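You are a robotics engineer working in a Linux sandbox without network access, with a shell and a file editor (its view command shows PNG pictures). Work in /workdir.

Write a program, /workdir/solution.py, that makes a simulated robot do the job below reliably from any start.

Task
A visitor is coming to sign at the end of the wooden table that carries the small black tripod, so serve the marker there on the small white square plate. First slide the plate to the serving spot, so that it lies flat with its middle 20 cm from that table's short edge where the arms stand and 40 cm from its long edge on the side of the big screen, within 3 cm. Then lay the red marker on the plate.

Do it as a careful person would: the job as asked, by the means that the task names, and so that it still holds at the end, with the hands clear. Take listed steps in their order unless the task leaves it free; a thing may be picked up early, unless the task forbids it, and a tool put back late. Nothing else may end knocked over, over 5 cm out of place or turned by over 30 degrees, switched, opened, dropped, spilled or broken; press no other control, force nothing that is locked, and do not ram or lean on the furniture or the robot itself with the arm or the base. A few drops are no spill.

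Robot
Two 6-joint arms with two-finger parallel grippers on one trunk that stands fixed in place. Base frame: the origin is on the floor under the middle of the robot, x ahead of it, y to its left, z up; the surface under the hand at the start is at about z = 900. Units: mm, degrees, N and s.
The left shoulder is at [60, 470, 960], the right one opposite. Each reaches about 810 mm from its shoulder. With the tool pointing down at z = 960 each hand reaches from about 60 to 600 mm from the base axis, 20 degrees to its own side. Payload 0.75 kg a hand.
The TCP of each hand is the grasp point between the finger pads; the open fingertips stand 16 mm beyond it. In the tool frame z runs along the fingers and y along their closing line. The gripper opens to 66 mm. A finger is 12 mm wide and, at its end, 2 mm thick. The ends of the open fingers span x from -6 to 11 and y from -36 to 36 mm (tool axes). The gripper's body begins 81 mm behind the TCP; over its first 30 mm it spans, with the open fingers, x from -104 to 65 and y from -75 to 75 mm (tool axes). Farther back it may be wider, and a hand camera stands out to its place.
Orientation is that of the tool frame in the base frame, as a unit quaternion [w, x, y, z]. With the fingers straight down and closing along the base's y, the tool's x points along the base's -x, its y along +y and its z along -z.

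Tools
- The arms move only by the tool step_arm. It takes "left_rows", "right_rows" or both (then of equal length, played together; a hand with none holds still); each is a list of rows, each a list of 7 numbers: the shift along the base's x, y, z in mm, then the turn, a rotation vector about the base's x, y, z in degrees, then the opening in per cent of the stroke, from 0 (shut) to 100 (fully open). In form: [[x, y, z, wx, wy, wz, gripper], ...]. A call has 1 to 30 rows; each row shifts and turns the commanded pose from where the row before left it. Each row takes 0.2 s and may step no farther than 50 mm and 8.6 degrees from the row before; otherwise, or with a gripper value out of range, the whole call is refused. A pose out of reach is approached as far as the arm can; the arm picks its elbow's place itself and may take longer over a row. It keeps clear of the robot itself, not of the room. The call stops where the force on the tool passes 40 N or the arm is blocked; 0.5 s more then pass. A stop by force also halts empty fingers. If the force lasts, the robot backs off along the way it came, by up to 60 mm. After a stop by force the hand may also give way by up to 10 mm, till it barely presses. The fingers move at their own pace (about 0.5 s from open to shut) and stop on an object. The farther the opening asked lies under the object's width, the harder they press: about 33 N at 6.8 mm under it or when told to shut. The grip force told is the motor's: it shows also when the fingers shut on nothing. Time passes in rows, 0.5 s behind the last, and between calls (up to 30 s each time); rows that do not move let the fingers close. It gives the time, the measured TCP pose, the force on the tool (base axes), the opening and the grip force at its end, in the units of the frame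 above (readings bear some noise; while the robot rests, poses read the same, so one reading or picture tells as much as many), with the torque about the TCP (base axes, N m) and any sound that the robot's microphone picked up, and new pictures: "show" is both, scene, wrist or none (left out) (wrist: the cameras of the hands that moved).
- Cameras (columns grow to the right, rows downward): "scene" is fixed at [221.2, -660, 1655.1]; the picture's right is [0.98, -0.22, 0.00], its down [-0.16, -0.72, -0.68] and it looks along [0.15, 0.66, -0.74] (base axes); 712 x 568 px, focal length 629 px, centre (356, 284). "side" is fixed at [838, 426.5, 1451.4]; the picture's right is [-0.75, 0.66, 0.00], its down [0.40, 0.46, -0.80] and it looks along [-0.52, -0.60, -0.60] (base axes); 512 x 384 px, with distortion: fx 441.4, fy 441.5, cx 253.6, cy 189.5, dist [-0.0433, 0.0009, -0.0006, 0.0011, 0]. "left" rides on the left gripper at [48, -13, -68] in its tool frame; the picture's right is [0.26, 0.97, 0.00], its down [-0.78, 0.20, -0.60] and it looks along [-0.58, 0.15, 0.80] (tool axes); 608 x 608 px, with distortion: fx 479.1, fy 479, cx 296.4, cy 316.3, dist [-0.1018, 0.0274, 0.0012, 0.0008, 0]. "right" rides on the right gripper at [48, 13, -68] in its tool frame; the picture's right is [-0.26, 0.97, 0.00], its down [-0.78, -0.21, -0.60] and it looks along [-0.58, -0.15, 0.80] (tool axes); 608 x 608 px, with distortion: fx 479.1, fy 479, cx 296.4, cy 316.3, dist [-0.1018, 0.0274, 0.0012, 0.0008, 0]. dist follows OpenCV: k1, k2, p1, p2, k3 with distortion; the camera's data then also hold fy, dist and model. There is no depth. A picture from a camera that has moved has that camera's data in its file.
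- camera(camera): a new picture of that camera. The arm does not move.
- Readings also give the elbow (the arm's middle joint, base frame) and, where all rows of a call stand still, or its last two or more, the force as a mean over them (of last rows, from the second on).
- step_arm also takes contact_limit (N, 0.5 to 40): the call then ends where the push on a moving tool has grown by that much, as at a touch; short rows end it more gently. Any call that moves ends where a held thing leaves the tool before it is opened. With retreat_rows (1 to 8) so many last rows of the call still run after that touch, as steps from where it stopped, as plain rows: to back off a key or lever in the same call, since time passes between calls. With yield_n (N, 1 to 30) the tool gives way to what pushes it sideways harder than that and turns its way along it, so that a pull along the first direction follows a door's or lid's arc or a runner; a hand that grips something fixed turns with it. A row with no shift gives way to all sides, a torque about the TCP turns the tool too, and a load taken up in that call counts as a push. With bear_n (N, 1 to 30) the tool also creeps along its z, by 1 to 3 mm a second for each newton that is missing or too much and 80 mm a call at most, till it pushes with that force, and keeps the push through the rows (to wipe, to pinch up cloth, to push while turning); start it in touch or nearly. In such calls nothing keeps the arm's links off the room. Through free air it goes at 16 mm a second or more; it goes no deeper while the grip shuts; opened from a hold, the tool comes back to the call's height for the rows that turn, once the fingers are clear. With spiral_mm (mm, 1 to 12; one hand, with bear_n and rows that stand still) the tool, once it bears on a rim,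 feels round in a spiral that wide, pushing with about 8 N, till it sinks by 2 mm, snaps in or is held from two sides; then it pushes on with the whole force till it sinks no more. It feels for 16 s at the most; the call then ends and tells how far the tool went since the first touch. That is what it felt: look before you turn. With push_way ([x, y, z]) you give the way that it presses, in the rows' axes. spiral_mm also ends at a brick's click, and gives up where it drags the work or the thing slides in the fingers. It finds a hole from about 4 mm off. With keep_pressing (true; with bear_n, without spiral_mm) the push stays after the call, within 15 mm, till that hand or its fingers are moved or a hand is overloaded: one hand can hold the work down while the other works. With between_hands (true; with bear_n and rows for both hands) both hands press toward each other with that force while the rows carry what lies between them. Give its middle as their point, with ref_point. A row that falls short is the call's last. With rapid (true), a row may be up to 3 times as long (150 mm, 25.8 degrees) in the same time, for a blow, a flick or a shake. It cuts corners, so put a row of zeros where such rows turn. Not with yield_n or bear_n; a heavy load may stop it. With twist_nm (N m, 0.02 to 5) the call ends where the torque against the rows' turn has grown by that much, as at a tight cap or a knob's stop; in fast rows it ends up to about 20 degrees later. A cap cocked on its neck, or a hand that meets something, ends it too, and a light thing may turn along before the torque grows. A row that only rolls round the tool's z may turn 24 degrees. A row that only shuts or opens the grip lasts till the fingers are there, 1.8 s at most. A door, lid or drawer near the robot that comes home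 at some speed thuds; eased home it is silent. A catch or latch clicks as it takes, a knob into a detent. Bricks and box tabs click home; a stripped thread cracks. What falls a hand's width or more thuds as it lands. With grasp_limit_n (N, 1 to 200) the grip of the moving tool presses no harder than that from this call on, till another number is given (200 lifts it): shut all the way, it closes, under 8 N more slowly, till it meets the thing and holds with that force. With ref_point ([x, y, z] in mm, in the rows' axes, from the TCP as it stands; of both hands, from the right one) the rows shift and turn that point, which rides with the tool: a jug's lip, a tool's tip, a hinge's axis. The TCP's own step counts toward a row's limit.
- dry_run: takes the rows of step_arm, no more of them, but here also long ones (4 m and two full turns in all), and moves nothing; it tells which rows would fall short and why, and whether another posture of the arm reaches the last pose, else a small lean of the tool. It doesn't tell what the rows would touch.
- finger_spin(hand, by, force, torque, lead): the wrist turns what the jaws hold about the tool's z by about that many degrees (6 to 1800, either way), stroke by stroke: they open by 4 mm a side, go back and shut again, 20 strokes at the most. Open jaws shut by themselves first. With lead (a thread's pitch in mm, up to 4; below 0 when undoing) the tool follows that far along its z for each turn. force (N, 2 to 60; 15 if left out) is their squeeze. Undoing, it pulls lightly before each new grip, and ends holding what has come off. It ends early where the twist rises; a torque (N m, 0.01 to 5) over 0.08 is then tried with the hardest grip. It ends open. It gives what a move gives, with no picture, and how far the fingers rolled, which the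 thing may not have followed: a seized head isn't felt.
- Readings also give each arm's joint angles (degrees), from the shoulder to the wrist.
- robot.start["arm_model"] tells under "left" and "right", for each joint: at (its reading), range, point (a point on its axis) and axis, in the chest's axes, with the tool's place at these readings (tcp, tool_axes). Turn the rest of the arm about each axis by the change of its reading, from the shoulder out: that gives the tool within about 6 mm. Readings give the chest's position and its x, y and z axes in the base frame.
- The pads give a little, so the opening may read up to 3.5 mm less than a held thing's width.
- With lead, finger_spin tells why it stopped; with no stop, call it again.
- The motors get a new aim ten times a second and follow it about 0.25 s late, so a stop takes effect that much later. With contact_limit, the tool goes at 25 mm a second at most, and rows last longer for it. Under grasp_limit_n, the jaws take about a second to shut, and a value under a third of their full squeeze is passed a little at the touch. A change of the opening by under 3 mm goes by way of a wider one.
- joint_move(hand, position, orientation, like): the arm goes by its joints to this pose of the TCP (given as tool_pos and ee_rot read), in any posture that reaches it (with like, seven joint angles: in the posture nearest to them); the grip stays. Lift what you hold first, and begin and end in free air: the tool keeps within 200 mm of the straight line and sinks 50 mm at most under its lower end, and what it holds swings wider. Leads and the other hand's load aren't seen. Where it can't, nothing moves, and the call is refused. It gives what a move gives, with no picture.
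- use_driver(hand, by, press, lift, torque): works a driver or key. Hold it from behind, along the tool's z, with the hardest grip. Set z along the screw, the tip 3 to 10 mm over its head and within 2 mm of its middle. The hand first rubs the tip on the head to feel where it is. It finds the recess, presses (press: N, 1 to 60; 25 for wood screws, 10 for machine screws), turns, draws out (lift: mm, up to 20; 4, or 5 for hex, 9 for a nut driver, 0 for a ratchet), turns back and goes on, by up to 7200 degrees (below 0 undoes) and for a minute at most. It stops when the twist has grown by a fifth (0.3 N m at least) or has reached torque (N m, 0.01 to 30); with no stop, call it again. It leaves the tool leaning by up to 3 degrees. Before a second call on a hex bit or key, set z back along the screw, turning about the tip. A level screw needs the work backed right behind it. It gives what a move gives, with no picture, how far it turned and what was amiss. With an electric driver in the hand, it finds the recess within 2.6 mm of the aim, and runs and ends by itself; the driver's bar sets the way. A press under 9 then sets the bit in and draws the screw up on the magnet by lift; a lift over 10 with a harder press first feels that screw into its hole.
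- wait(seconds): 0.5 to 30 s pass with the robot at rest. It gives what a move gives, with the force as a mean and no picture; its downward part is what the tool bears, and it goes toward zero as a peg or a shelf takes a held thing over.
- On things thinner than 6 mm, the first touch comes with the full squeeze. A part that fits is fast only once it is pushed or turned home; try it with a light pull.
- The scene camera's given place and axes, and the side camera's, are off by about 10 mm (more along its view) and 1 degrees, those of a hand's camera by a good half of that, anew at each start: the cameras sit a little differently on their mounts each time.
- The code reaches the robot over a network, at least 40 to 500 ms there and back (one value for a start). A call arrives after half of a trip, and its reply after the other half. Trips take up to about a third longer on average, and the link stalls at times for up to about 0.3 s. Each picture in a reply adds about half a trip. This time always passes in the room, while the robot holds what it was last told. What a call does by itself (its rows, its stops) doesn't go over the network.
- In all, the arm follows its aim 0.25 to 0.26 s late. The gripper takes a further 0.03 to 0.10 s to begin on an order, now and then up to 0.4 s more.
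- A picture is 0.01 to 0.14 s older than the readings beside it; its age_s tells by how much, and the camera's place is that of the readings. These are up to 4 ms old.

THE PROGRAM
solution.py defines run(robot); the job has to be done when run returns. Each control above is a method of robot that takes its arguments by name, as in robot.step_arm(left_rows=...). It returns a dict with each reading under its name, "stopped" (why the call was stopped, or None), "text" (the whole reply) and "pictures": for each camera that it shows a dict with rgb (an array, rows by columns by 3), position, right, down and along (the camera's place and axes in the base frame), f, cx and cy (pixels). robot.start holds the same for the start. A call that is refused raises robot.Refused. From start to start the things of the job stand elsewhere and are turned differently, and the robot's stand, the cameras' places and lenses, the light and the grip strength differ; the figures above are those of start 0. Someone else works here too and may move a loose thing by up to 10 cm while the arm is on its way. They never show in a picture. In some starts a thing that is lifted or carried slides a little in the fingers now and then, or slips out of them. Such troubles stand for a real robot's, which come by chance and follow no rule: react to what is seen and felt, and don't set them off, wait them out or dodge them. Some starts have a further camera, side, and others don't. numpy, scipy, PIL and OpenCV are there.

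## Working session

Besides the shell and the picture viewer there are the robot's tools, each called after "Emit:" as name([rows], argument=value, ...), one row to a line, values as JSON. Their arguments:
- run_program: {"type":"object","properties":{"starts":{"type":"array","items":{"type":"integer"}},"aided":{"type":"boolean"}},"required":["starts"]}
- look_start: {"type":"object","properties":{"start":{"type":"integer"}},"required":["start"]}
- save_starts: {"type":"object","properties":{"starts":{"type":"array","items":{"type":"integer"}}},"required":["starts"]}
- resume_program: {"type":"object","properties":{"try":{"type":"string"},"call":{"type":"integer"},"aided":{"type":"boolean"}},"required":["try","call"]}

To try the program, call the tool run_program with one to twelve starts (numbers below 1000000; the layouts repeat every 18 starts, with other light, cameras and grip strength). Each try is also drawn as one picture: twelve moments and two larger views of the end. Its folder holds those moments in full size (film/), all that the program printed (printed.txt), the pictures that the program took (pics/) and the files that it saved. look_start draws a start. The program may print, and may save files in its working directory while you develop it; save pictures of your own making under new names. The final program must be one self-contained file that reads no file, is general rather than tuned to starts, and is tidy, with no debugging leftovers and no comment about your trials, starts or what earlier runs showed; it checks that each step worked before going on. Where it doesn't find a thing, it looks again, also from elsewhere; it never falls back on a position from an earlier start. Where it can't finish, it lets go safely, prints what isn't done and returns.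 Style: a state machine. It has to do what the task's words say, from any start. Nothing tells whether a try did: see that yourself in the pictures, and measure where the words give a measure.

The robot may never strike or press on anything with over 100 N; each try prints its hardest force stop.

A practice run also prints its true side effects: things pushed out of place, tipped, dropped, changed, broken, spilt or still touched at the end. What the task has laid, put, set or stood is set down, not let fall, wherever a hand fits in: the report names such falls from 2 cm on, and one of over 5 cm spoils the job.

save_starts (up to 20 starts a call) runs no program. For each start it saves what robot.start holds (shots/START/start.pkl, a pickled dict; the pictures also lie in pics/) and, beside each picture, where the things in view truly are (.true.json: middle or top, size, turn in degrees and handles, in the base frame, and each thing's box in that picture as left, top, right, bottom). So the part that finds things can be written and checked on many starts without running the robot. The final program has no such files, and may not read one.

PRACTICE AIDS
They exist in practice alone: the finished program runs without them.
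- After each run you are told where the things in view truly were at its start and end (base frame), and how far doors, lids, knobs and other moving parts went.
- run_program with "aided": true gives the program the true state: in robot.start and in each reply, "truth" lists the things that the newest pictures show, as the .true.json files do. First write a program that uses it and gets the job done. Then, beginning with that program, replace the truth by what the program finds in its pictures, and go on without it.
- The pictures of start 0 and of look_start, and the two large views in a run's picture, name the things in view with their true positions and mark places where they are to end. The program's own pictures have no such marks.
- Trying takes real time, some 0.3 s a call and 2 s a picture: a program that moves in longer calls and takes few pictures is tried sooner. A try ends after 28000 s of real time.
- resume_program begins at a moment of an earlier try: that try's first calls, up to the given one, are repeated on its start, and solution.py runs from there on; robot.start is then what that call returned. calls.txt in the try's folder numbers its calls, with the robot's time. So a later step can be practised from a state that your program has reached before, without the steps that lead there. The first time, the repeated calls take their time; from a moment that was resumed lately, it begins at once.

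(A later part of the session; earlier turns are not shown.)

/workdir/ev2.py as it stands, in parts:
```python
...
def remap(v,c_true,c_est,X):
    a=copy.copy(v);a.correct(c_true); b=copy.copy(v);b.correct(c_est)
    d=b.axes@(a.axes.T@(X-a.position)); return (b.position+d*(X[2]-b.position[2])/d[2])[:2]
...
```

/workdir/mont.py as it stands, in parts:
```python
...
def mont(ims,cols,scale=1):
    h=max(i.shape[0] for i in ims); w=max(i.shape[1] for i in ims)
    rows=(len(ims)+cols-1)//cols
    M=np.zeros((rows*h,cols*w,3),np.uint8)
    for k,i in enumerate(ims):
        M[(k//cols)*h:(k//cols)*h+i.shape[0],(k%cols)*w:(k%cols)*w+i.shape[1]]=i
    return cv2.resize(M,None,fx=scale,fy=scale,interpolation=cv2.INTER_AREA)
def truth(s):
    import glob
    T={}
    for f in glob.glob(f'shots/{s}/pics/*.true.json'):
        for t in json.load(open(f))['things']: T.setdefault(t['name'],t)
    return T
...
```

View /workdir/pics/t.png

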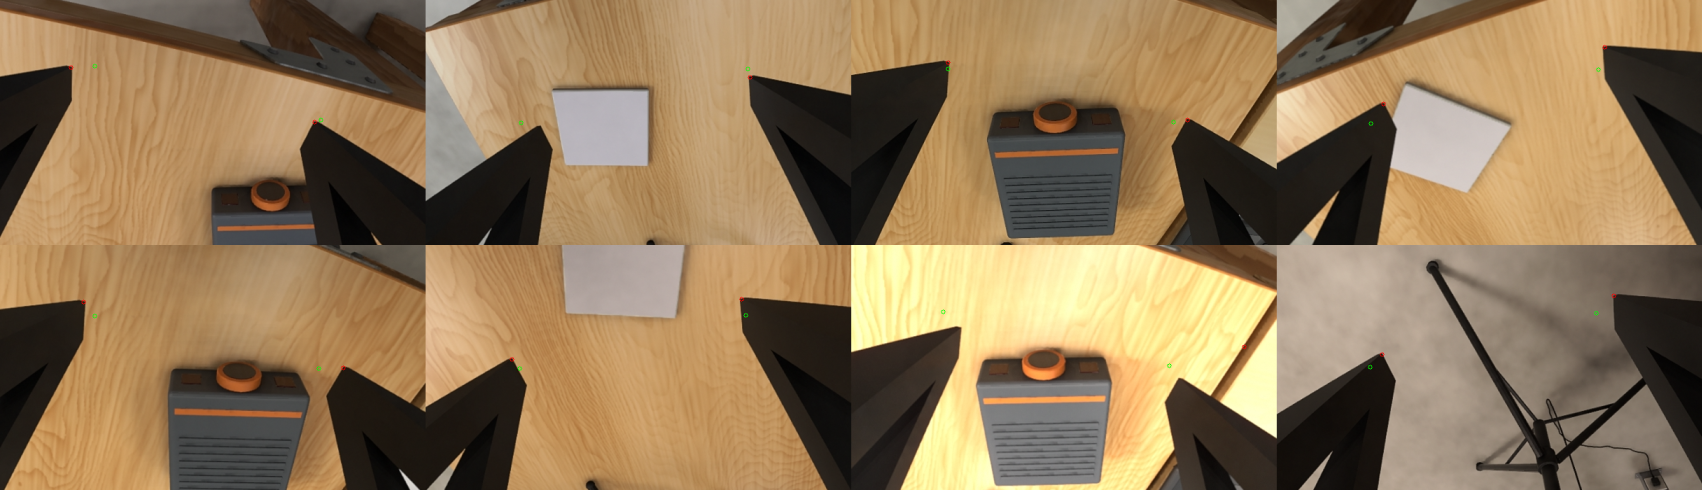

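```bash
cd /workdir; cat > t.py <<'E'
import sys; sys.path.insert(0,'src')
from mont import load
from a_vision import *
def q2R(q): return Rotation.from_quat([q[1],q[2],q[3],q[0]]).as_matrix()
d=load(0)
def f(p):
    r=[]
    for h,obs in (('left',[131,182,467,254]),('right',[127.5,260.5,465.5,178])):
        v=View(d['pictures'][h]); R=q2R(d[h+'_ee_rot']); t=np.array(d[h+'_tool_pos'])
        r+=list(v.pixels(t+np.array([[p[0],-p[1],p[2]],[p[0],p[1],p[2]]])@R.T).ravel()-obs)
    return np.r_[r,(p[2]-16)*3]
r=least_squares(f,[6,33,16.]);print(r.x,r.fun.round(1))
E
python3 t.py
cat > src/a_vision.py <<'E'
"""Slide the white plate to the serving spot, then lay the red marker on it.

The fixed cameras measure the table, the plate and the marker; the hand cameras guide the fingers
over the last centimetres. Lengths are in mm and angles in degrees, in the robot's base frame.
"""
from collections import Counter, namedtuple
from itertools import product

import cv2
import numpy as np
from scipy.optimize import least_squares
from scipy.spatial.transform import Rotation

# The job: the spot lies this far from the table's short edge at the robot and from its long edge
# on the side of the big screen, which is the robot's right.
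FROM_NEAR_EDGE, FROM_SCREEN_EDGE = 200.0, 400.0
PLATE_TOLERANCE = 14.0    # leaves the rest of the allowed 30 mm to the cameras' error
MARKER_TOLERANCE = 22.0   # from the plate's middle

# The things.
TABLE_Z = 900.0
PLATE_SIDE, PLATE_THICKNESS = 95.0, 6.0
PLATE_Z = TABLE_Z + PLATE_THICKNESS
BARREL_LENGTH, CAP_LENGTH, MARKER_RADIUS = 90.0, 30.0, 7.5
MARKER_HALF = (BARREL_LENGTH + CAP_LENGTH) / 2
CLUTTER_HEIGHT = 42.0
SEARCH_AREA = ((120.0, 960.0), (-680.0, 520.0))   # x range, y range

# The robot. The toe is the fingertips' lowest corner when the hand leans, in tool axes.
SHOULDER = {"left": np.array([60.0, 470.0, 960.0]), "right": np.array([60.0, -470.0, 960.0])}
SIDE = {"left": 1, "right": -1}
WRIST_REACH, WRIST_TO_TCP = 596.0, 200.0
FULL_OPENING = 66.0
TOE = np.array([10.0, 0.0, 16.0])
UP = np.array([0.0, 0.0, 1.0])

Plate = namedtuple("Plate", "centre yaw")
Marker = namedtuple("Marker", "centre yaw ends")   # yaw runs from cap to tail; ends of the barrel
Sighting = namedtuple("Sighting", "view near_edge screen_edge plate marker")


# -------------------------------------------------------------------------------- geometry


def direction(angle):
    return np.array([np.cos(np.radians(angle)), np.sin(np.radians(angle))])


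def bearing(vector):
    return float(np.degrees(np.arctan2(vector[1], vector[0])))


def wrap(angle, period=360.0):
    return (angle + period / 2) % period - period / 2


def distance(a, b):
    """Distance as seen from above."""
    return float(np.linalg.norm(np.asarray(a)[:2] - np.asarray(b)[:2]))


def at_height(xy, z):
    xy = np.asarray(xy, float)[..., :2]
    return np.concatenate([xy, np.broadcast_to(z, xy.shape[:-1])[..., None]], -1)


def grid(x_range, y_range, step):
    xs, ys = np.arange(*x_range, step), np.arange(*y_range, step)
    return np.stack(np.meshgrid(xs, ys, indexing="ij"), -1)


def around(point, radius):
    return tuple((c - radius, c + radius) for c in point[:2])


def main_axes(points):
    """The mean of the points and their directions of spread, the widest first."""
    middle = points.mean(0)
    return middle, np.linalg.svd(points - middle, full_matrices=False)[2]


def attitude(heading, lean):
    """Tool axes for fingers that close level and lean from straight down toward the heading."""
    (ch, sh), (cl, sl) = direction(heading), direction(lean)
    return np.array([[-cl * ch, -sh, sl * ch], [-cl * sh, ch, sl * sh], [-sl, 0.0, -cl]])


# ---------------------------------------------------------------------------------- seeing


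class View:
    """One picture with the place of its camera."""

    def __init__(self, name, picture):
        self.name = name
        self.rgb = np.asarray(picture["rgb"], np.float32) + 1
        self.position = np.array(picture["position"], float)
        self.axes = np.array([picture[k] for k in ("right", "down", "along")], float).T
        self.focal = np.array([picture["f"], picture.get("fy", picture["f"])], float)
        self.middle = np.array([picture["cx"], picture["cy"]], float)
        self.dist = np.array(picture.get("dist", np.zeros(5)), float)
        self.wood_warmth, self.wood_light = self._wood_colour()

    def _wood_colour(self):
        rgb = self.rgb[::4, ::4].reshape(-1, 3)
        total = rgb.sum(1)
        warmth = (rgb[:, 0] - rgb[:, 2]) / total
        wood = (total > 0.6 * np.percentile(total, 97)) & (warmth > 0.1)
        if wood.mean() < 0.02:
            return 0.2, float(np.percentile(total, 90))
        return float(np.median(warmth[wood])), float(np.median(total[wood]))

    def correct(self, change):
        """Shifts the camera by change[:3] and turns it by change[3:]."""
        self.position = self.position + change[:3]
        self.axes = Rotation.from_rotvec(change[3:], degrees=True).as_matrix() @ self.axes

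    def pixels(self, points):
        local = (points - self.position) @ self.axes
        depth = np.maximum(local[..., 2], 1e-3)
        x, y = local[..., 0] / depth, local[..., 1] / depth
        outside = x * x + y * y > 1.5
        x, y = np.where(outside, 0, x), np.where(outside, 0, y)
        r2 = x * x + y * y
        k1, k2, p1, p2, k3 = self.dist
        radial = 1 + r2 * (k1 + r2 * (k2 + r2 * k3))
        bent = np.stack([x * radial + 2 * p1 * x * y + p2 * (r2 + 2 * x * x),
                         y * radial + 2 * p2 * x * y + p1 * (r2 + 2 * y * y)], -1)
        return np.where(outside[..., None], -10.0, bent * self.focal + self.middle)

    def colours(self, cells, z):
        """The colours of a two-dimensional array of places at one height, and which are seen."""
        uv = self.pixels(at_height(cells, z)).astype(np.float32)
        height, width = self.rgb.shape[:2]
        seen = np.all((uv >= 1) & (uv <= [width - 2, height - 2]), -1)
        rgb = cv2.remap(self.rgb, uv[..., 0], uv[..., 1], cv2.INTER_LINEAR,
                        borderMode=cv2.BORDER_REPLICATE)
        return rgb, seen

    def shades(self, cells, z):
        """Warmth (red over blue) and lightness, both 1 on average wood, and which are seen."""
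        rgb, seen = self.colours(cells, z)
        total = rgb.sum(-1)
        warmth = (rgb[..., 0] - rgb[..., 2]) / total
        return warmth / self.wood_warmth, total / self.wood_light, seen

    def red(self, cells, z):
        rgb, seen = self.colours(cells, z)
        r, g, b = np.moveaxis(rgb, -1, 0)
        return seen & (r > 1.6 * g) & (r - g > 30) & (abs(g - b) < 0.22 * (r - b))

    def white_and_other(self, cells, z):
        """How much each place is plate and how much it is not; hidden places are neither."""
        warmth, light, seen = self.shades(cells, z)
        shown = (seen & (light > 0.5) & ~self.red(cells, z)).astype(np.float32)
        white = shown * np.clip((0.7 - warmth) / 0.3, 0, 1) * np.clip((light - 0.5) / 0.2, 0, 1)
        return white, shown - white


def square_masks(yaw, step):
    """Masks of the plate's face and of a band round it."""
    reach = step * np.ceil(0.9 * PLATE_SIDE / step)
    cells = grid(*around((step / 4, step / 4), reach + step / 4), step)
    out = np.maximum(abs(cells @ direction(yaw)), abs(cells @ direction(yaw + 90))) - PLATE_SIDE / 2
    face = np.clip(0.5 - out / step, 0, 1)
    band = np.clip(0.5 - (out - 14) / step, 0, 1) - face
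    return face / face.sum(), band / face.sum()


def find_plate(view, area=SEARCH_AREA):
    """Fits a white square that has wood round it. A part of it may be hidden."""
    step = 3.0
    cells = grid(*area, step)
    images = view.white_and_other(cells, PLATE_Z)
    best = None
    for yaw in range(0, 90, 5):
        sums = [cv2.filter2D(image, -1, mask, borderType=cv2.BORDER_CONSTANT)
                for image, mask in product(images, square_masks(yaw, step))]
        white_face, white_band, other_face, other_band = sums
        score = white_face - 2 * other_face - 2 * white_band + 0.3 * other_band
        k = np.unravel_index(np.argmax(score), score.shape)
        if best is None or score[k] > best[0]:
            best = score[k], Plate(cells[k], float(yaw)), [s[k] for s in sums]
    _, plate, (white_face, white_band, other_face, other_band) = best
    if white_face < 0.45 or other_face > 0.3 * white_face or white_band > 0.5 * other_band:
        return None
    return plate


def plate_outline(view, plate):
    """Points on each of the plate's four sides, as this view shows them."""
    sides = []
    across = np.arange(-12.0, 12.1, 0.5)
    for yaw in plate.yaw + np.arange(0, 360, 90):
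        out, along = direction(yaw), direction(yaw + 90)
        rim = plate.centre + out * PLATE_SIDE / 2 + np.arange(-32.0, 33, 4)[:, None] * along
        faces_camera = (view.position[:2] - rim[0]) @ out > 0
        z = PLATE_Z - faces_camera * PLATE_THICKNESS / 2
        warmth, light, seen = view.shades(rim[:, None] + across[:, None] * out, z)
        inner, outer = warmth[:, :8].mean(1), warmth[:, -8:].mean(1)
        clear = seen.all(1) & (light.min(1) > 0.4) & (outer - inner > 0.3)
        white = (outer[:, None] - warmth) / np.maximum(outer - inner, 0.3)[:, None]
        offset = across[0] - 0.25 + 0.5 * np.clip(2 * white - 0.5, 0, 1).sum(1)
        sides.append(at_height(rim + offset[:, None] * out, z)[clear])
    return sides


def find_marker(view, area=SEARCH_AREA, rests_on=TABLE_Z):
    """Finds the red barrel, and which of its ends bears the black cap."""
    step, z = 1.5, rests_on + MARKER_RADIUS
    cells = grid(*area, step)
    red = cv2.morphologyEx(view.red(cells, z).astype(np.uint8), cv2.MORPH_CLOSE, np.ones((3, 3)))
    _, labels, stats, _ = cv2.connectedComponentsWithStats(red)
    for k in 1 + np.argsort(-stats[1:, cv2.CC_STAT_AREA])[:4]:
        spots = cells[labels == k]
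        if len(spots) * step ** 2 < 300:
            break
        middle, (axis, side) = main_axes(spots)
        along, across = (spots - middle) @ axis, (spots - middle) @ side
        if not 7 < np.sqrt(12) * across.std() < 32 or np.sum(abs(across) < 3) < 20:
            continue
        ends = middle + np.percentile(along[abs(across) < 3], [0.5, 99.5])[:, None] * axis
        outward = np.arange(6.0, 20, 2)[:, None] * axis
        _, light, seen = view.shades(np.stack([ends[0] - outward, ends[1] + outward]), z)
        darkness = np.where(seen, light < 0.4, 0.5).mean(1)
        if darkness[1] > darkness[0]:
            ends, axis, seen = ends[::-1], -axis, seen[::-1]
        # The outline belongs to the barrel's skin, not to its axis: undo that parallax.
        to_camera = view.position - at_height(ends, z)
        ahead = to_camera[:, :2] @ axis
        shift = ahead * MARKER_RADIUS / np.sqrt((to_camera ** 2).sum(1) - ahead ** 2)
        ends = ends + np.array([shift[0], -abs(shift[1])])[:, None] * axis
        whole = seen[:, 0]
        if not whole.any() or not 0.7 < distance(*ends) / BARREL_LENGTH < 1.3:
            continue
        centres = ends + np.array([[MARKER_HALF - CAP_LENGTH], [-MARKER_HALF]]) * axis
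        return Marker(centres[whole].mean(0), bearing(axis), ends if whole.all() else None)
    return None


def find_edge(view, outward):
    """Points on the straight edge of the table top that faces about this bearing, or None."""
    step, strip, gap = 2.0, 3, 30
    centre, span = np.mean(SEARCH_AREA, 1), np.ptp(SEARCH_AREA, axis=1) / 2
    depth, length = abs(direction(outward)) @ span, abs(direction(outward + 90)) @ span
    local = grid((-0.2 * depth, depth), (-length, length), step)[:, ::4]
    inner, outer = slice(None, -2 * strip), slice(2 * strip, None)
    best = None
    for angle in outward + np.arange(-12.0, 12.1, 1.0):
        cells = centre + local[..., :1] * direction(angle) + local[..., 1:] * direction(angle + 90)
        warmth, light, seen = view.shades(cells, TABLE_Z)
        wood = seen & (warmth > 0.55) & (light > 0.7)
        changes = (warmth[outer] < 0.6 * warmth[inner]) | (light[outer] < 0.85 * light[inner])
        wood_beyond = np.cumsum(wood[::-1], 0)[::-1][strip + gap:]
        wood_beyond = np.pad(wood_beyond, ((0, gap - strip), (0, 0)))
        ends = wood[inner] & seen[outer] & changes & (wood_beyond < 15)
        score = np.convolve(ends.sum(1) - (wood_beyond > 40).sum(1), np.ones(5) / 5, "same")
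        k = int(np.argmax(score))
        if best is None or score[k] > best[0]:
            best = score[k], cells[k + strip][ends[k]], direction(angle)
    score, points, out = best
    points = trace_edge(view, points, out) if score >= 12 else None
    if points is None:
        return None
    # From outside, the slab's darker side shows as well: the top ends at the inner step.
    slant = (view.position[:2] - points.mean(0)) @ out / (view.position[2] - TABLE_Z)
    if slant > 0.05:
        inward = np.arange(2.0, 75 * slant + 12)
        light = view.shades(points[:, None] - inward[:, None] * out, TABLE_Z)[1]
        gain = np.median(light[:, 8:] / light[:, :-8], 0)
        peak = int(np.argmax(gain))
        if peak > 0 and gain[peak] > 1.12:
            points = trace_edge(view, points - inward[peak + 4] * out, out)
    return None if points is None else at_height(points, TABLE_Z)


def trace_edge(view, points, out):
    """Moves points onto the nearest step in colour and keeps those that lie on one line."""
    if len(points) < 12:
        return None
    across = np.arange(-7.0, 7.1, 0.5)
    rgb, _ = view.colours(points[:, None] + across[:, None] * out, TABLE_Z)
    change = np.linalg.norm(rgb[:, 4:] - rgb[:, :-4], axis=-1) ** 4 + 1e-6
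    kept = points = points + (change @ across[2:-2] / change.sum(1))[:, None] * out
    for limit in (4.0, 2.5, 1.5):
        middle, (_, normal) = main_axes(kept)
        kept = points[abs((points - middle) @ normal) < limit]
        if len(kept) < 12:
            return None
    return kept


def mount_error(view, tcp, axes, opening):
    """How far a hand camera sits from its stated place, in tool axes, judged by where it sees
    the two fingertips. None unless both stand out clearly."""
    dark = cv2.GaussianBlur(view.rgb.sum(2), (0, 0), 1.0) < 0.5 * view.wood_light
    _, labels = cv2.connectedComponents(dark.astype(np.uint8))
    tips, found = [], []
    for sign in (-1, 1):
        tip = tcp + axes @ (TOE + [0, sign * (opening / 2 + 1), 0])
        expected = view.pixels(tip)
        inside = view.pixels(tip + axes @ [-4, 2 * sign, -14])
        column, row = np.clip(inside, 0, np.array(dark.shape[::-1]) - 1).astype(int)
        finger = np.argwhere(dark & (labels == labels[row, column]))[:, ::-1]
        finger = finger[np.linalg.norm(finger - expected, axis=1) < 120]
        if len(finger) == 0:
            return None
        forward = (expected - inside) / np.linalg.norm(expected - inside) + [0, -1]
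        tips.append(tip)
        found.append(finger[np.argmax(finger @ forward)])
    fit = least_squares(lambda shift: (view.pixels(np.array(tips) - shift) - found).ravel(),
                        np.zeros(3))
    if abs(fit.fun).max() > 6 or np.linalg.norm(fit.x) > 18:
        return None
    return axes.T @ fit.x
E
cat > src/b_survey.py <<'E'


def line_ends(points):
    """Two points that stand for a straight run of points."""
    middle, axes = main_axes(points)
    return middle + np.std((points - middle) @ axes[0]) * np.array([[-1.0], [1.0]]) * axes[0]


def solve_survey(sightings):
    """Corrects the cameras until they agree on one square-cornered table, one square plate and
    one marker. Returns the serving spot and each camera's correction, or None."""
    near = [s.near_edge for s in sightings if s.near_edge is not None]
    screen = [s.screen_edge for s in sightings if s.screen_edge is not None]
    plates = [s.plate for s in sightings if s.plate]
    markers = [s.marker for s in sightings if s.marker]
    if not (near and screen and plates):
        return None
    marker = markers[0] if markers else Marker(np.zeros(2), 0.0, None)
    # Unknowns: x, y and turn of the spot, of the plate and of the marker; then for each view a
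    # shift, a turn and how much blur swells the plate.
    of_spot, of_plate, of_marker = range(3)
    guess = np.r_[near[0][:, 0].mean() + FROM_NEAR_EDGE, screen[0][:, 1].mean() + FROM_SCREEN_EDGE,
                  0.0, plates[0].centre, plates[0].yaw, marker.centre, marker.yaw,
                  np.zeros(7 * len(sightings))]
    spread = [np.full(9, 300.0)]
    # A measurement says: these points lie so far from that thing's middle, along this bearing.
    measurements = []
    for k, (view, near_edge, screen_edge, plate, pen) in enumerate(sightings):
        spread.append([6, 6, 6, 2, 2, 2, 0.6] if view.name in SHOULDER
                      else [10, 10, 10, 0.8, 0.8, 0.8, 0.6])
        found = []
        if near_edge is not None:
            found.append((line_ends(near_edge), of_spot, 180, FROM_NEAR_EDGE, 1.0))
        if screen_edge is not None:
            found.append((line_ends(screen_edge), of_spot, -90, FROM_SCREEN_EDGE, 1.0))
        if plate:
            first = 90 * round((plate.yaw - plates[0].yaw) / 90)
            found += [(line_ends(points), of_plate, first + 90 * side, PLATE_SIDE / 2, 0.6)
                      for side, points in enumerate(plate_outline(view, plate)) if len(points) >= 6]
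        if pen and pen.ends is not None and abs(wrap(pen.yaw - marker.yaw)) < 30:
            ends = at_height(pen.ends, TABLE_Z + MARKER_RADIUS)
            found += [(ends, of_marker, 90, 0.0, 1.5),
                      (ends[:1], of_marker, 0, CAP_LENGTH - MARKER_HALF, 3.0),
                      (ends[1:], of_marker, 0, MARKER_HALF, 3.0)]
        measurements += [(k, *point, *rest) for points, *rest in found for point in points]
    spread, rows = np.concatenate(spread), np.array(measurements)
    which, points, thing = rows[:, 0].astype(int), rows[:, 1:4], rows[:, 4].astype(int)
    turn, offset, error = rows[:, 5:].T
    cameras = np.array([s.view.position for s in sightings])[which]

    def misfit(unknown):
        pose, change = unknown[:9].reshape(3, 3)[thing], unknown[9:].reshape(-1, 7)[which]
        origin = cameras + change[:, :3]
        rays = Rotation.from_rotvec(change[:, 3:6], degrees=True).apply(points - cameras)
        hits = origin + rays * ((points[:, 2] - origin[:, 2]) / rays[:, 2])[:, None]
        reached = ((hits[:, :2] - pose[:, :2]) * direction(pose[:, 2] + turn).T).sum(1)
        off = (reached - offset - change[:, 6] * (thing == of_plate)) / error
        return np.r_[off / (1 + (off / 3) ** 2) ** 0.25, (unknown - guess) / spread]

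    fit = least_squares(misfit, guess, x_scale="jac")
    if fit.cost > 45:
        return None
    return fit.x[:2], {s.view.name: c[:6] for s, c in zip(sightings, fit.x[9:].reshape(-1, 7))}
E
cat > src/c_plan.py <<'E'


# -------------------------------------------------------------------------------- planning

Hold = namedtuple("Hold", "hand heading lean opening")
Slide = namedtuple("Slide", "hold route")
# The toe grips so far ahead of the marker's middle; the marker is laid at another heading.
Pick = namedtuple("Pick", "hold toe ahead lay_heading")


class Clutter:
    """How far each place on the table is from the dark things that stand on it."""
    STEP, MARGIN = 3.0, 22.0

    def __init__(self, views, marker):
        cells = grid(*SEARCH_AREA, self.STEP)
        shown = np.zeros(cells.shape[:2], bool)
        free = shown.copy()
        for view in views:
            _, light, seen = view.shades(cells, TABLE_Z + 5)
            dark = cv2.dilate((seen & (light < 0.5)).astype(np.uint8), np.ones((3, 3))) > 0
            shown |= seen
            free |= seen & ~dark
        if marker:
            along, across = ((cells - marker.centre) @ direction(marker.yaw + a) for a in (0, 90))
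            free |= (abs(along) < MARKER_HALF + 12) & (abs(across) < MARKER_RADIUS + 10)
        self.room = self.STEP * cv2.distanceTransform((free | ~shown).astype(np.uint8),
                                                      cv2.DIST_L2, 5)

    def gaps(self, balls):
        """Clearance of balls (x, y, z, radius) from the clutter."""
        index = np.rint((balls[:, :2] - np.array(SEARCH_AREA)[:, 0]) / self.STEP).astype(int)
        beside = self.room[tuple(np.clip(index, 0, np.array(self.room.shape) - 1).T)]
        above = balls[:, 2] - TABLE_Z - CLUTTER_HEIGHT
        return np.where(above > 0, np.hypot(beside, above), beside) - balls[:, 3]

    def crowding(self, balls):
        """0 for balls that keep well clear, 1 for each that just touches."""
        return float(np.sum(np.clip(1 - self.gaps(balls) / self.MARGIN, 0, None) ** 2))


def hand_balls(hold, toe):
    """Balls round the low parts of a hand: camera, mount, fingers and the ends of their rail."""
    half = hold.opening / 2
    finger = [(5, half + 2, 12, 5), (8, half + 6, -8, 12), (14, half + 10, -36, 18),
              (10, 58, -96, 22)]
    balls = np.array([(53, -14 * SIDE[hold.hand], -75, 15), (-80, 0, -110, 30)] +
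                     [(x, sign * y, z, r) for x, y, z, r in finger for sign in (-1, 1)], float)
    balls[:, :3] = toe + (balls[:, :3] - TOE) @ attitude(hold.heading, hold.lean).T
    return balls


def within_reach(hold, toe):
    wrist = toe - attitude(hold.heading, hold.lean) @ (TOE + [0, 0, WRIST_TO_TCP])
    arm = wrist - SHOULDER[hold.hand]
    return (np.linalg.norm(arm) < WRIST_REACH and np.linalg.norm(arm[:2]) > 170
            and abs(wrap(hold.heading - bearing(arm))) < 105)


def plan_route(clutter, start, end, balls_at):
    """The least crowded way from start to end, straight or by one corner, and its crowding.
    balls_at(place, share of the way) gives what travels along it."""
    corners = [start + r * direction(a) for r in (20, 45, 90) for a in range(0, 360, 30)]
    best = None
    for corner in [(start + end) / 2] + corners:
        first, length = distance(start, corner), distance(start, corner) + distance(corner, end)
        cost = 0.0
        for gone in np.linspace(0, length, int(length / 12) + 2):
            place = [np.interp(gone, [0, first, length], c) for c in zip(start, corner, end)]
            cost += clutter.crowding(balls_at(np.array(place), gone / max(length, 1.0)))
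        if best is None or cost + length / 25 < best[0]:
            best = cost + length / 25, [corner, end], cost
    return best[1:]


def plan_slide(clutter, plate, spot):
    """Chooses the hand and its lean for pressing on the plate, and the plate's way."""
    ends = [at_height(p, PLATE_Z) for p in (plate.centre, spot)]
    options = []
    for hand, turn, lean in product(SHOULDER, range(-30, 31, 10), range(25, 49, 3)):
        hold = Hold(hand, bearing(ends[1] - SHOULDER[hand]) + turn, lean, 24.0)
        if all(within_reach(hold, toe) for toe in ends):
            crowding = sum(clutter.crowding(hand_balls(hold, toe)) for toe in ends)
            options.append((lean / 10 + (turn / 20) ** 2 + 2 * crowding, hold))
    if not options:
        return None
    hold = min(options)[1]
    rim = np.array([direction(plate.yaw + a) * PLATE_SIDE / 2 + direction(plate.yaw + a + 90) * s
                    for a in range(0, 360, 90) for s in np.arange(-3, 3) * PLATE_SIDE / 6])

    def balls_at(place, _):
        return np.vstack([np.column_stack([at_height(place + rim, PLATE_Z), np.zeros(len(rim))]),
                          hand_balls(hold, at_height(place, PLATE_Z))])

    return Slide(hold, plan_route(clutter, plate.centre, spot, balls_at)[0])


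def plan_pick(clutter, marker, plate):
    """Chooses a grip on the barrel from which the marker can also be laid on the plate. At the
    edge of the arm's reach the fingers come down askew and turn the marker as they shut."""
    options = []
    for hand, lean in product(SHOULDER, range(15, 49, 3)):
        on_plate = at_height(plate.centre, PLATE_Z)
        radial = bearing(on_plate - SHOULDER[hand])
        lays = []
        for turn in range(-60, 61, 10):
            hold = Hold(hand, radial + turn, lean, 30.0)
            if within_reach(hold, on_plate):
                off_diagonal = wrap(hold.heading - plate.yaw - 45, 90)
                lays.append(((turn / 45) ** 2 + (off_diagonal / 45) ** 2
                             + 3 * clutter.crowding(hand_balls(hold, on_plate)), hold.heading))
        if not lays:
            continue
        lay_cost, lay_heading = min(lays)
        for flip, askew, tailward in product((0, 180), range(-35, 36, 5), (-20, -10, 0, 10, 25)):
            toe = at_height(marker.centre + tailward * direction(marker.yaw), TABLE_Z)
            ahead = -tailward if flip else tailward
            hold = Hold(hand, wrap(marker.yaw + flip + askew), lean, FULL_OPENING)
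            lay_toe = on_plate + at_height(ahead * direction(lay_heading), 0.0)
            if not (within_reach(hold, toe)
                    and within_reach(hold._replace(heading=lay_heading), lay_toe)):
                continue
            for opening in (FULL_OPENING, 54.0, 42.0):
                hold = hold._replace(opening=opening)
                along, across = abs(direction(askew))
                slack = opening / 2 * along - 15 * across - MARKER_RADIUS
                cost = (lay_cost + ((lean - 21) / 15) ** 2 + (askew / 15) ** 2 + (tailward / 18) ** 2
                        + (10 / max(slack, 1.0)) ** 2 + 3 * clutter.crowding(hand_balls(hold, toe)))
                options.append((cost, Pick(hold, toe, ahead, lay_heading)))
    return min(options, key=lambda option: option[0])[1] if options else None


def plan_carry(clutter, pick, end, height):
    """The way of the held marker's grip to the plate, and how crowded it is."""
    turn = wrap(pick.lay_heading - pick.hold.heading)

    def balls_at(place, share):
        hold = pick.hold._replace(heading=pick.hold.heading + share * turn, opening=15.0)
        toe = at_height(place, TABLE_Z + height)
        load = [(*(place + (s - pick.ahead) * direction(hold.heading)), toe[2], MARKER_RADIUS)
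                for s in np.linspace(-MARKER_HALF, MARKER_HALF, 7)]
        return np.vstack([load, hand_balls(hold, toe)])

    return plan_route(clutter, pick.toe[:2], end, balls_at)


def resting_places(hand, cameras, targets):
    """Toe places and headings for an idle hand, those that hide the targets least first."""
    options = []
    for rank, inward in enumerate((35, 0, -40)):
        heading = -SIDE[hand] * inward
        toe = at_height(SHOULDER[hand][:2] + 320 * direction(heading), TABLE_Z + 160)
        wrist = toe + 215 * UP
        elbow = at_height(SHOULDER[hand], wrist[2])
        balls = [(toe + 30 * UP, 60), (toe + 115 * UP, 120)]
        balls += [(elbow + share * (wrist - elbow), 75) for share in (0.4, 0.6, 0.8, 1.0)]
        hiding = 0.0
        for camera, target, (centre, radius) in product(cameras, targets, balls):
            sight = at_height(target, TABLE_Z) - camera
            miss = np.linalg.norm(np.cross(centre - camera, sight)) / np.linalg.norm(sight)
            hiding += max(0.0, radius + 30 - miss)
        options.append((hiding + 10 * rank, rank, toe, heading))
    return [option[2:] for option in sorted(options)]
E
cat > src/d_job.py <<'E'


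# ---------------------------------------------------------------------------------- moving


class Arm:
    """One arm. Its joints are soft, so each move starts from where the toe is read to be."""
    TRAVEL_Z = TABLE_Z + 100

    def __init__(self, robot, hand, readings):
        self.robot, self.hand, self.readings = robot, hand, readings
        self.aim = self.axes        # the commanded tool axes
        self.opening = FULL_OPENING
        self.mount = None           # the camera's mounting error, once measured

    @property
    def tcp(self):
        return np.array(self.readings[self.hand + "_tool_pos"], float)

    @property
    def axes(self):
        return Rotation.from_quat(np.roll(self.readings[self.hand + "_ee_rot"], -1)).as_matrix()

    @property
    def toe(self):
        return self.tcp + self.axes @ TOE

    @property
    def width(self):
        return float(self.readings[self.hand + "_grip_width"])

    def step(self, shift=(0, 0, 0), aim=None, pace=35.0, least_rows=1, **options):
        """Shifts the command and turns it to aim, at pace mm a row. False if it was stopped."""
        aim = self.aim if aim is None else aim
        turn = Rotation.from_matrix(aim @ self.aim.T).as_rotvec(degrees=True)
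        count = int(np.ceil(max(least_rows, np.linalg.norm(shift) / pace, np.linalg.norm(turn) / 6)))
        row = [float(v) for v in (*np.divide(shift, count), *(turn / count),
                                  100 * self.opening / FULL_OPENING)]
        for done in range(0, count, 30):
            rows = [row] * min(30, count - done)
            reply = self.robot.step_arm(**{self.hand + "_rows": rows}, **options)
            self.readings.update(reply)
            if reply["stopped"]:
                print(f"The {self.hand} arm was stopped: {reply['stopped']}")
                self.aim = self.axes
                return False
        self.aim = aim
        return True

    def move(self, toe, aim=None, pace=35.0, within=10.0, **options):
        """Brings the toe to a place, making up for what friction holds back."""
        aim = self.aim if aim is None else aim
        shift = toe - aim @ TOE - self.tcp
        for _ in range(4):
            if not self.step(shift, aim, pace, **options):
                return False
            shift, pace = toe - self.toe, min(pace, 10.0)
            if np.linalg.norm(shift) < within:
                break
        return np.linalg.norm(shift) < within + 15

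    def rise(self, z, pace=12.0):
        """Goes straight up until the toe is at about this height."""
        for _ in range(4):
            if self.toe[2] > z - 5:
                break
            if not self.step((z - self.toe[2]) * UP, pace=pace):
                return False
        return self.toe[2] > z - 12

    def travel(self, toe, aim):
        """Goes to a place by way of a height that clears the low things on the table."""
        return (self.rise(self.TRAVEL_Z, 25.0)
                and self.move(at_height(toe, max(toe[2], self.TRAVEL_Z)), aim, within=25.0))

    def press(self, surface):
        """Sinks until it bears lightly. True if that is at the height of the surface."""
        gap = max(self.toe[2] - surface, 0.0)
        rows = min(30, int(10 + gap / 3))
        for _ in range(4):
            before = self.toe[2]
            if not self.step(least_rows=rows, bear_n=2, push_way=[0, 0, -1]):
                return False
            if before - self.toe[2] < 1.0 or self.toe[2] < surface - 20:
                break
            rows = 4
        return abs(self.toe[2] - surface) < 16

    def grip(self, opening, rows=1):
        self.opening = opening
        return self.step(least_rows=rows)

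    def holds_marker(self):
        return self.opening < MARKER_RADIUS and 8 < self.width < 2 * MARKER_RADIUS + 7

    def look(self):
        reply = self.robot.camera(camera=self.hand)
        view = View(self.hand, reply["pictures"][self.hand])
        if self.mount is None and self.width > 20:
            self.mount = mount_error(view, self.tcp, self.axes, self.width)
        if self.mount is not None:
            view.position = view.position + self.axes @ self.mount
        return view


def viewpoint(toe, aim):
    """Where the toe stands back so that the hand camera sees what lies at its goal."""
    return toe + aim @ [20.0, 0.0, -115.0]


def over_plate(view, place):
    """Whether the view shows the plate's face, and no wood, close round this place."""
    white, other = view.white_and_other(grid(*around(place, 20), 2.0), PLATE_Z)
    return white.mean() > 0.12 and other.sum() < 0.2 * white.sum()


def marker_aside(view, arm):
    """How far to the left of the toe the barrel passes between the fingers, or None."""
    ahead, left = (direction(bearing(arm.axes[:, 1]) + a) for a in (-90, 0))
    local = grid((-12, 12), (-arm.width / 2, arm.width / 2), 1.0)
    cells = arm.toe[:2] + local[..., :1] * ahead + local[..., 1:] * left
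    red = view.red(cells, arm.toe[2] + MARKER_RADIUS)
    return float(local[..., 1][red].mean()) if red.sum() > 100 else None


# --------------------------------------------------------------------------------- the job


class Job:
    """A state machine: each state is a method that returns the next one."""
    CARRY_HEIGHT, HOVER_HEIGHT = 24.0, 32.0
    TRIES = {"survey": 6, "look": 30, "search": 8, "reach_plate": 8, "reach_marker": 8}

    def __init__(self, robot):
        self.robot = robot
        readings = dict(robot.start)
        self.arms = {hand: Arm(robot, hand, readings) for hand in SHOULDER}
        self.cameras = {name: np.array(picture["position"], float)
                        for name, picture in robot.start["pictures"].items() if name not in SHOULDER}
        self.visits = Counter()
        self.corrections = {}
        self.spot = self.plate = self.marker = self.clutter = None
        self.plate_served = False
        self.arm = self.slide = self.pick = None
        self.arm_offset = np.zeros(2)   # the working arm's readings less the cameras' measure

    def run(self):
        state = self.survey
        while state:
            self.visits[state.__name__] += 1
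            if self.visits[state.__name__] > self.TRIES.get(state.__name__, np.inf):
                state = self.give_up
            try:
                state = state()
            except self.robot.Refused as refusal:
                print(f"A call was refused: {refusal}")
                state = self.give_up if state != self.give_up else None

    # Helpers.

    def fixed_views(self):
        views = [View(name, self.robot.camera(camera=name)["pictures"][name])
                 for name in self.cameras]
        for view in views:
            view.correct(self.corrections.get(view.name, np.zeros(6)))
        return views

    def clear_hands(self, choice=0):
        """Takes the hands up and back, to where they hide the least (or the next best place)."""
        targets = [thing.centre for thing in (self.plate, self.marker) if thing]
        targets.append(np.mean(SEARCH_AREA, 1) if self.spot is None else self.spot)
        clear = True
        for arm in sorted(self.arms.values(), key=lambda arm: arm.toe[2]):
            places = resting_places(arm.hand, self.cameras.values(), targets)
            toe, heading = places[choice % len(places)]
            if np.linalg.norm(arm.toe - toe) > 30:
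                clear &= arm.rise(arm.TRAVEL_Z, 25.0)
                arm.opening = FULL_OPENING
                clear &= arm.travel(toe, attitude(heading, 0))
        return clear

    def locate(self, views):
        """Finds the plate and the marker, by the fixed cameras where they show them."""

        def agreed(find):
            found = {view: find(view) for view in views}
            fixed = [t for view, t in found.items() if t and view.name in self.cameras]
            things = fixed or [t for t in found.values() if t][:1]
            if not things or distance(things[0].centre, things[-1].centre) > 25:
                return None, found
            return things[0]._replace(centre=np.mean([t.centre for t in things], 0)), found

        self.plate, plates = agreed(find_plate)
        self.marker, markers = agreed(find_marker)
        if self.marker_on_plate(PLATE_SIDE / 2):
            self.marker, markers = agreed(lambda view: find_marker(view, rests_on=PLATE_Z))
        # A hand camera helps to map the clutter once it is lined up with the others.
        lined_up = [view for view in views if view.name in self.cameras]
        for view in views:
            shifts = [thing.centre - seen[view].centre for thing, seen
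                      in ((self.plate, plates), (self.marker, markers)) if thing and seen[view]]
            if view.name in SHOULDER and shifts and np.linalg.norm(shifts[0]) < 45:
                view.position = view.position + at_height(np.mean(shifts, 0), 0.0)
                lined_up.append(view)
        self.clutter = Clutter(lined_up, self.marker)

    def marker_on_plate(self, within):
        return bool(self.plate and self.marker
                    and distance(self.marker.centre, self.plate.centre) < within)

    def release(self, surface):
        """Sets the held marker down below the hand, opens gently and lifts the fingers off."""
        arm = self.arm
        landed = arm.press(surface)
        for opening in (2 * MARKER_RADIUS + 4, 24.0, 32.0):
            arm.grip(opening, rows=2)
        arm.rise(surface + self.HOVER_HEIGHT, pace=5.0)
        return landed

    # States.

    def survey(self):
        """Measures the table's corner, and with it the spot and the cameras' errors."""
        attempt = self.visits["survey"] - 1
        if attempt:
            self.clear_hands(attempt - 1)
        sightings = [Sighting(view, find_edge(view, 180), find_edge(view, -90),
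                              find_plate(view), find_marker(view)) for view in self.fixed_views()]
        for arm in self.arms.values():
            view = arm.look()
            sightings.append(Sighting(view, None, None, find_plate(view), find_marker(view)))
        solved = solve_survey(sightings)
        if not solved:
            return self.survey
        self.spot, self.corrections = solved
        return self.look

    def look(self):
        """With the hands out of the way, sees how things lie and chooses the next step."""
        self.clear_hands()
        self.locate(self.fixed_views() + [arm.look() for arm in self.arms.values()])
        return self.choose()

    def search(self):
        """Looks again with the arms elsewhere."""
        self.clear_hands(self.visits["search"])
        self.locate(self.fixed_views() + [arm.look() for arm in self.arms.values()])
        return self.choose()

    def choose(self):
        if not self.plate:
            return self.search
        error = distance(self.plate.centre, self.spot)
        self.plate_served = error < PLATE_TOLERANCE * (1.5 if self.plate_served else 1.0)
        if not self.plate_served:
            return self.reach_plate
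        if not self.marker:
            return self.search
        return self.finish if self.marker_on_plate(MARKER_TOLERANCE) else self.reach_marker

    def reach_plate(self):
        """Puts the fingertips on the plate's middle."""
        self.slide = plan_slide(self.clutter, self.plate, self.spot)
        if not self.slide:
            return self.search
        hold = self.slide.hold
        self.arm = arm = self.arms[hold.hand]
        aim, centre = attitude(hold.heading, hold.lean), self.plate.centre
        if not arm.travel(viewpoint(at_height(centre, PLATE_Z), aim), aim):
            return self.look
        seen = find_plate(arm.look(), around(centre, 150))
        if not seen or distance(seen.centre, centre) > 40:
            return self.look
        arm.opening = hold.opening
        if not arm.move(at_height(seen.centre, PLATE_Z + self.HOVER_HEIGHT), pace=20.0, within=7.0):
            return self.look
        if not (over_plate(arm.look(), arm.toe) and arm.press(PLATE_Z)
                and over_plate(arm.look(), arm.toe)):
            return self.look
        return self.slide_plate

    def slide_plate(self):
        """Bears lightly on the plate and takes it along to the spot."""
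        arm = self.arm
        offset = arm.toe[:2] - self.plate.centre
        for place in self.slide.route + [self.spot] * 3:
            shift = at_height(place + offset - arm.toe[:2], 0.0)
            if np.linalg.norm(shift) < 4:
                continue
            if not (arm.step(shift, pace=6.0, bear_n=2, push_way=[0, 0, -1])
                    and over_plate(arm.look(), arm.toe)):
                break
        arm.rise(PLATE_Z + self.HOVER_HEIGHT, pace=6.0)
        return self.look

    def reach_marker(self):
        """Brings the open fingers down on both sides of the barrel."""
        self.pick = pick = plan_pick(self.clutter, self.marker, self.plate)
        if not pick:
            return self.search
        self.arm = arm = self.arms[pick.hold.hand]
        surface = PLATE_Z if self.marker_on_plate(PLATE_SIDE / 2) else TABLE_Z
        aim = attitude(pick.hold.heading, pick.hold.lean)
        arm.opening = pick.hold.opening
        if not arm.travel(viewpoint(pick.toe, aim), aim):
            return self.look
        for height in (self.HOVER_HEIGHT + 15, self.HOVER_HEIGHT):
            seen = find_marker(arm.look(), around(self.marker.centre, 150), surface)
            if (not seen or distance(seen.centre, self.marker.centre) > 40
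                    or abs(wrap(seen.yaw - self.marker.yaw, 180)) > 15):
                return self.look
            self.arm_offset = seen.centre - self.marker.centre
            if not arm.move(at_height(pick.toe[:2] + self.arm_offset, surface + height),
                            pace=15.0, within=7.0):
                return self.look
        if marker_aside(arm.look(), arm) is None and False:
            return self.look
        if not arm.press(surface):
            return self.look
        aside = marker_aside(arm.look(), arm)
        if aside is None or abs(aside) > arm.width / 2 - MARKER_RADIUS:
            return self.look
        return self.grasp_marker

    def grasp_marker(self):
        arm = self.arm
        self.arm_offset = arm.toe[:2] - self.pick.toe[:2]
        for opening in (*np.arange(arm.opening - 10, 2 * MARKER_RADIUS, -10), 0.0):
            arm.grip(opening)
        arm.grip(0.0, rows=2)
        if arm.holds_marker() and arm.rise(arm.toe[2] + self.CARRY_HEIGHT, 6.0) and arm.holds_marker():
            return self.carry_marker
        return self.put_back

    def carry_marker(self):
        """Carries it low, so that it could not fall far, until it hangs over the plate."""
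        arm, pick = self.arm, self.pick
        end = self.plate.centre + pick.ahead * direction(pick.lay_heading)
        height = self.CARRY_HEIGHT + PLATE_THICKNESS
        (corner, _), crowding = plan_carry(self.clutter, pick, end, height)
        start = pick.toe[:2]
        first = distance(start, corner)
        length = first + distance(corner, end)
        turn = wrap(pick.lay_heading - pick.hold.heading)
        for gone in np.unique(np.r_[first / 2, first, (first + length) / 2, length]):
            place = [np.interp(gone, [0, first, length], c) for c in zip(start, corner, end)]
            aim = attitude(pick.hold.heading + turn * gone / max(length, 1.0), pick.hold.lean)
            if not (arm.move(at_height(place + self.arm_offset, TABLE_Z + height), aim, pace=12.0,
                             within=7.0 if gone == length else 20.0) and arm.holds_marker()):
                return self.put_back
        return self.lay_marker

    def lay_marker(self):
        arm = self.arm
        if not over_plate(arm.look(), arm.toe):
            return self.put_back
        self.release(PLATE_Z)
        return self.look

    def put_back(self):
        """Sets the marker down where it lay, if it is still in the hand."""
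        arm, hold = self.arm, self.pick.hold
        if arm.holds_marker():
            place = at_height(self.pick.toe[:2] + self.arm_offset, arm.toe[2])
            arm.move(place, attitude(hold.heading, hold.lean), pace=12.0)
        if arm.holds_marker():
            self.release(TABLE_Z)
        else:
            arm.grip(32.0)
        return self.look

    def finish(self):
        print(f"Done: the plate lies {distance(self.plate.centre, self.spot):.0f} mm from the spot, "
              f"the marker {distance(self.marker.centre, self.plate.centre):.0f} mm from its middle.")

    def give_up(self):
        if self.arm and self.arm.holds_marker():
            self.release(TABLE_Z)
        self.clear_hands()
        if not self.plate_served:
            print("Not done: the plate is not known to lie at the serving spot.")
        if not self.marker_on_plate(MARKER_TOLERANCE):
            print("Not done: the marker is not known to lie on the middle of the plate.")


def run(robot):
    Job(robot).run()
E
cat > src/z_debug.py <<'E'


import pickle as _pk, functools as _ft
class _Rec:
    def __init__(s,r): s.r=r; s.start=r.start; s.Refused=r.Refused; s.log=[('start',{},r.start)]; s.n=0; s.job=None
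    def __getattr__(s,name):
        f=getattr(s.r,name)
        def g(**k):
            o=f(**k); s.n+=1; s.log.append((name,k,o))
            T={t['name']:t for t in o.get('truth',[])}
            tr=' '.join(f"{a}={T[b]['centre']}/{T[b]['yaw']:.0f}" for a,b in(('P','coaster with transfer'),('M','red marker')) if b in T)
            if name=='step_arm':
                h='left' if 'left_rows' in k else 'right'; rows=np.array(k[h+'_rows'])
                R=Rotation.from_quat(np.roll(o[h+'_ee_rot'],-1)).as_matrix(); toe=np.array(o[h+'_tool_pos'])+R@TOE
                print(f"  {s.n} t={o['time']:.1f} {h[0]} n={len(rows)} d={rows[:,:3].sum(0).round(0)} g={rows[-1,6]:.0f} {'B' if 'bear_n' in k else ''} -> toe={toe.round(1)} F={np.round(o[h+'_force'])} w={o[h+'_grip_width']} {'SOUND' if 'sound' in o['text'] else ''}")
            else: print(f"  {s.n} {name} {k} {tr}")
            return o
        return g
def _trace(name):
    f=globals()[name]
    def g(*a,**k):
        r=f(*a,**k)
        with np.printoptions(precision=1,suppress=True): print('    ',name,getattr(a[0],'name',''),'->',str(r).replace('\n','').replace('array','').replace('np.float64','')[:260])
        return r
    globals()[name]=g
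for _n in ['find_plate','find_marker','mount_error','solve_survey','plan_slide','plan_pick','plan_carry','over_plate','marker_aside']: _trace(_n)
for _n in [n for n in vars(Job) if n in 'survey look search reach_plate slide_plate reach_marker grasp_marker carry_marker lay_marker put_back finish give_up confirm scan'.split()]:
    def _w(f):
        @_ft.wraps(f)
        def g(self): print('STATE',f.__name__); return f(self)
        return g
    setattr(Job,_n,_w(getattr(Job,_n)))
def run(robot):
    np.set_printoptions(suppress=True)
    r=_Rec(robot)
    try: Job(r).run()
    finally: _pk.dump(r.log,open('log.pkl','wb'))
E
cat > build.sh <<'E'
#!/bin/bash
cd /workdir
cat src/a_vision.py src/b_survey.py src/c_plan.py src/d_job.py > clean.py
if [ "$1" = debug ]; then cat clean.py src/z_debug.py > solution.py; else cp clean.py solution.py; fi
python3 -m py_compile solution.py
E
chmod +x build.sh; ./build.sh debug
cat > ev4.py <<'E'
import sys,time
from mont import load,truth,mont
from clean import *
ims=[]
for s in map(int,sys.argv[1:]):
    d=load(s);T=truth(s); t0=time.time()
    V=[View(c,p) for c,p in d['pictures'].items()]
    S=[Sighting(v,*((find_edge(v,180),find_edge(v,-90)) if v.name not in SHOULDER else (None,None)),find_plate(v),find_marker(v)) for v in V]
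    spot,ch=solve_survey(S)
    for v in V: v.correct(ch[v.name])
    V.sort(key=lambda v:v.name in SHOULDER)
    p=find_plate(V[0]);m=find_marker(V[0]); C=Clutter(V,m); t1=time.time()
    sl=plan_slide(C,p,spot); t2=time.time(); p2=Plate(spot,p.yaw); pk=plan_pick(C,m,p2); t3=time.time(); ca=plan_carry(C,pk,spot,30)
    print(s,spot.round(),[round(float(x)) if not isinstance(x,str) else x for x in sl.hold],(sl.route[0]-p.centre).round(),'|',[round(float(x)) if not isinstance(x,str) else x for x in pk.hold],pk.ahead,round(pk.lay_heading),C.gaps(hand_balls(pk.hold,pk.toe)).min().round(),round(ca[1],1),'t',np.diff([t0,t1,t2,t3,time.time()]).round(1))
    im=cv2.cvtColor(np.clip(C.room*8,0,255).astype(np.uint8),cv2.COLOR_GRAY2BGR)
    f=lambda q:(int((q[1]+680)/3),int((q[0]-120)/3))
    cv2.polylines(im,[np.array([f(p.centre+67*direction(p.yaw+45+90*i)) for i in range(4)])],True,(255,0,0))
    cv2.polylines(im,[np.array([f(q) for q in [p.centre]+sl.route])],False,(255,0,0))
    cv2.polylines(im,[np.array([f(q) for q in [pk.toe]+ca[0]])],False,(0,0,255))
    cv2.line(im,f(m.centre-60*direction(m.yaw)),f(m.centre+60*direction(m.yaw)),(0,0,255),3)
    for b in hand_balls(pk.hold,pk.toe): cv2.circle(im,f(b),int(b[3]/3),(0,160,0))
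    ims.append(np.ascontiguousarray(im[::-1,::-1]))
cv2.imwrite('pics/t.png',mont(ims,4))
E
python3 ev4.py 0 2 5 6 7 8 11 16
```

```text
[ 9.79268731 34.11452358 16.98613327] [ 2.4 -2.8  1.5  6.6 -3.6  0.2 -3.8 -0.   3. ]
0 [448. -57.] ['right', 47, 25, 24] [42. 46.] | ['left', 11, 27, 66] 0 -64 28.0 0.0 t [3.8 0.1 0.2 0.1]
2 [448.  47.] ['left', -47, 25, 24] [19. 60.] | ['left', 15, 21, 66] 0 -57 43.0 0.0 t [3.7 0.1 0.3 0.1]
5 [450. -50.] ['right', 47, 25, 24] [-29.  78.] | ['left', 15, 27, 66] 0 -63 33.0 0.0 t [3.6 0.1 0.2 0.1]
6 [499.  -5.] ['right', 47, 25, 24] [-26. 101.] | ['left', 11, 30, 66] 0 -47 21.0 0.0 t [3.5 0.1 0.2 0.1]
7 [548.  50.] ['right', 47, 40, 24] [-10.  17.] | ['left', 6, 33, 66] 0 -51 17.0 0.0 t [3.6 0.1 0.1 0.1]
8 [500.   3.] ['right', 47, 25, 24] [-17.  10.] | ['left', 16, 30, 66] 0 -37 27.0 0.0 t [3.5 0.1 0.2 0.1]
11 [548. -53.] ['right', 41, 25, 24] [ 16. 104.] | ['left', -4, 48, 66] 10 -67 11.0 0.5 t [3.5 0.1 0.1 0.1]
16 [448.  52.] ['right', 53, 25, 24] [-37.  85.] | ['left', 17, 21, 66] 0 -37 41.0 0.0 t [3.4 0.1 0.3 0.1]
```

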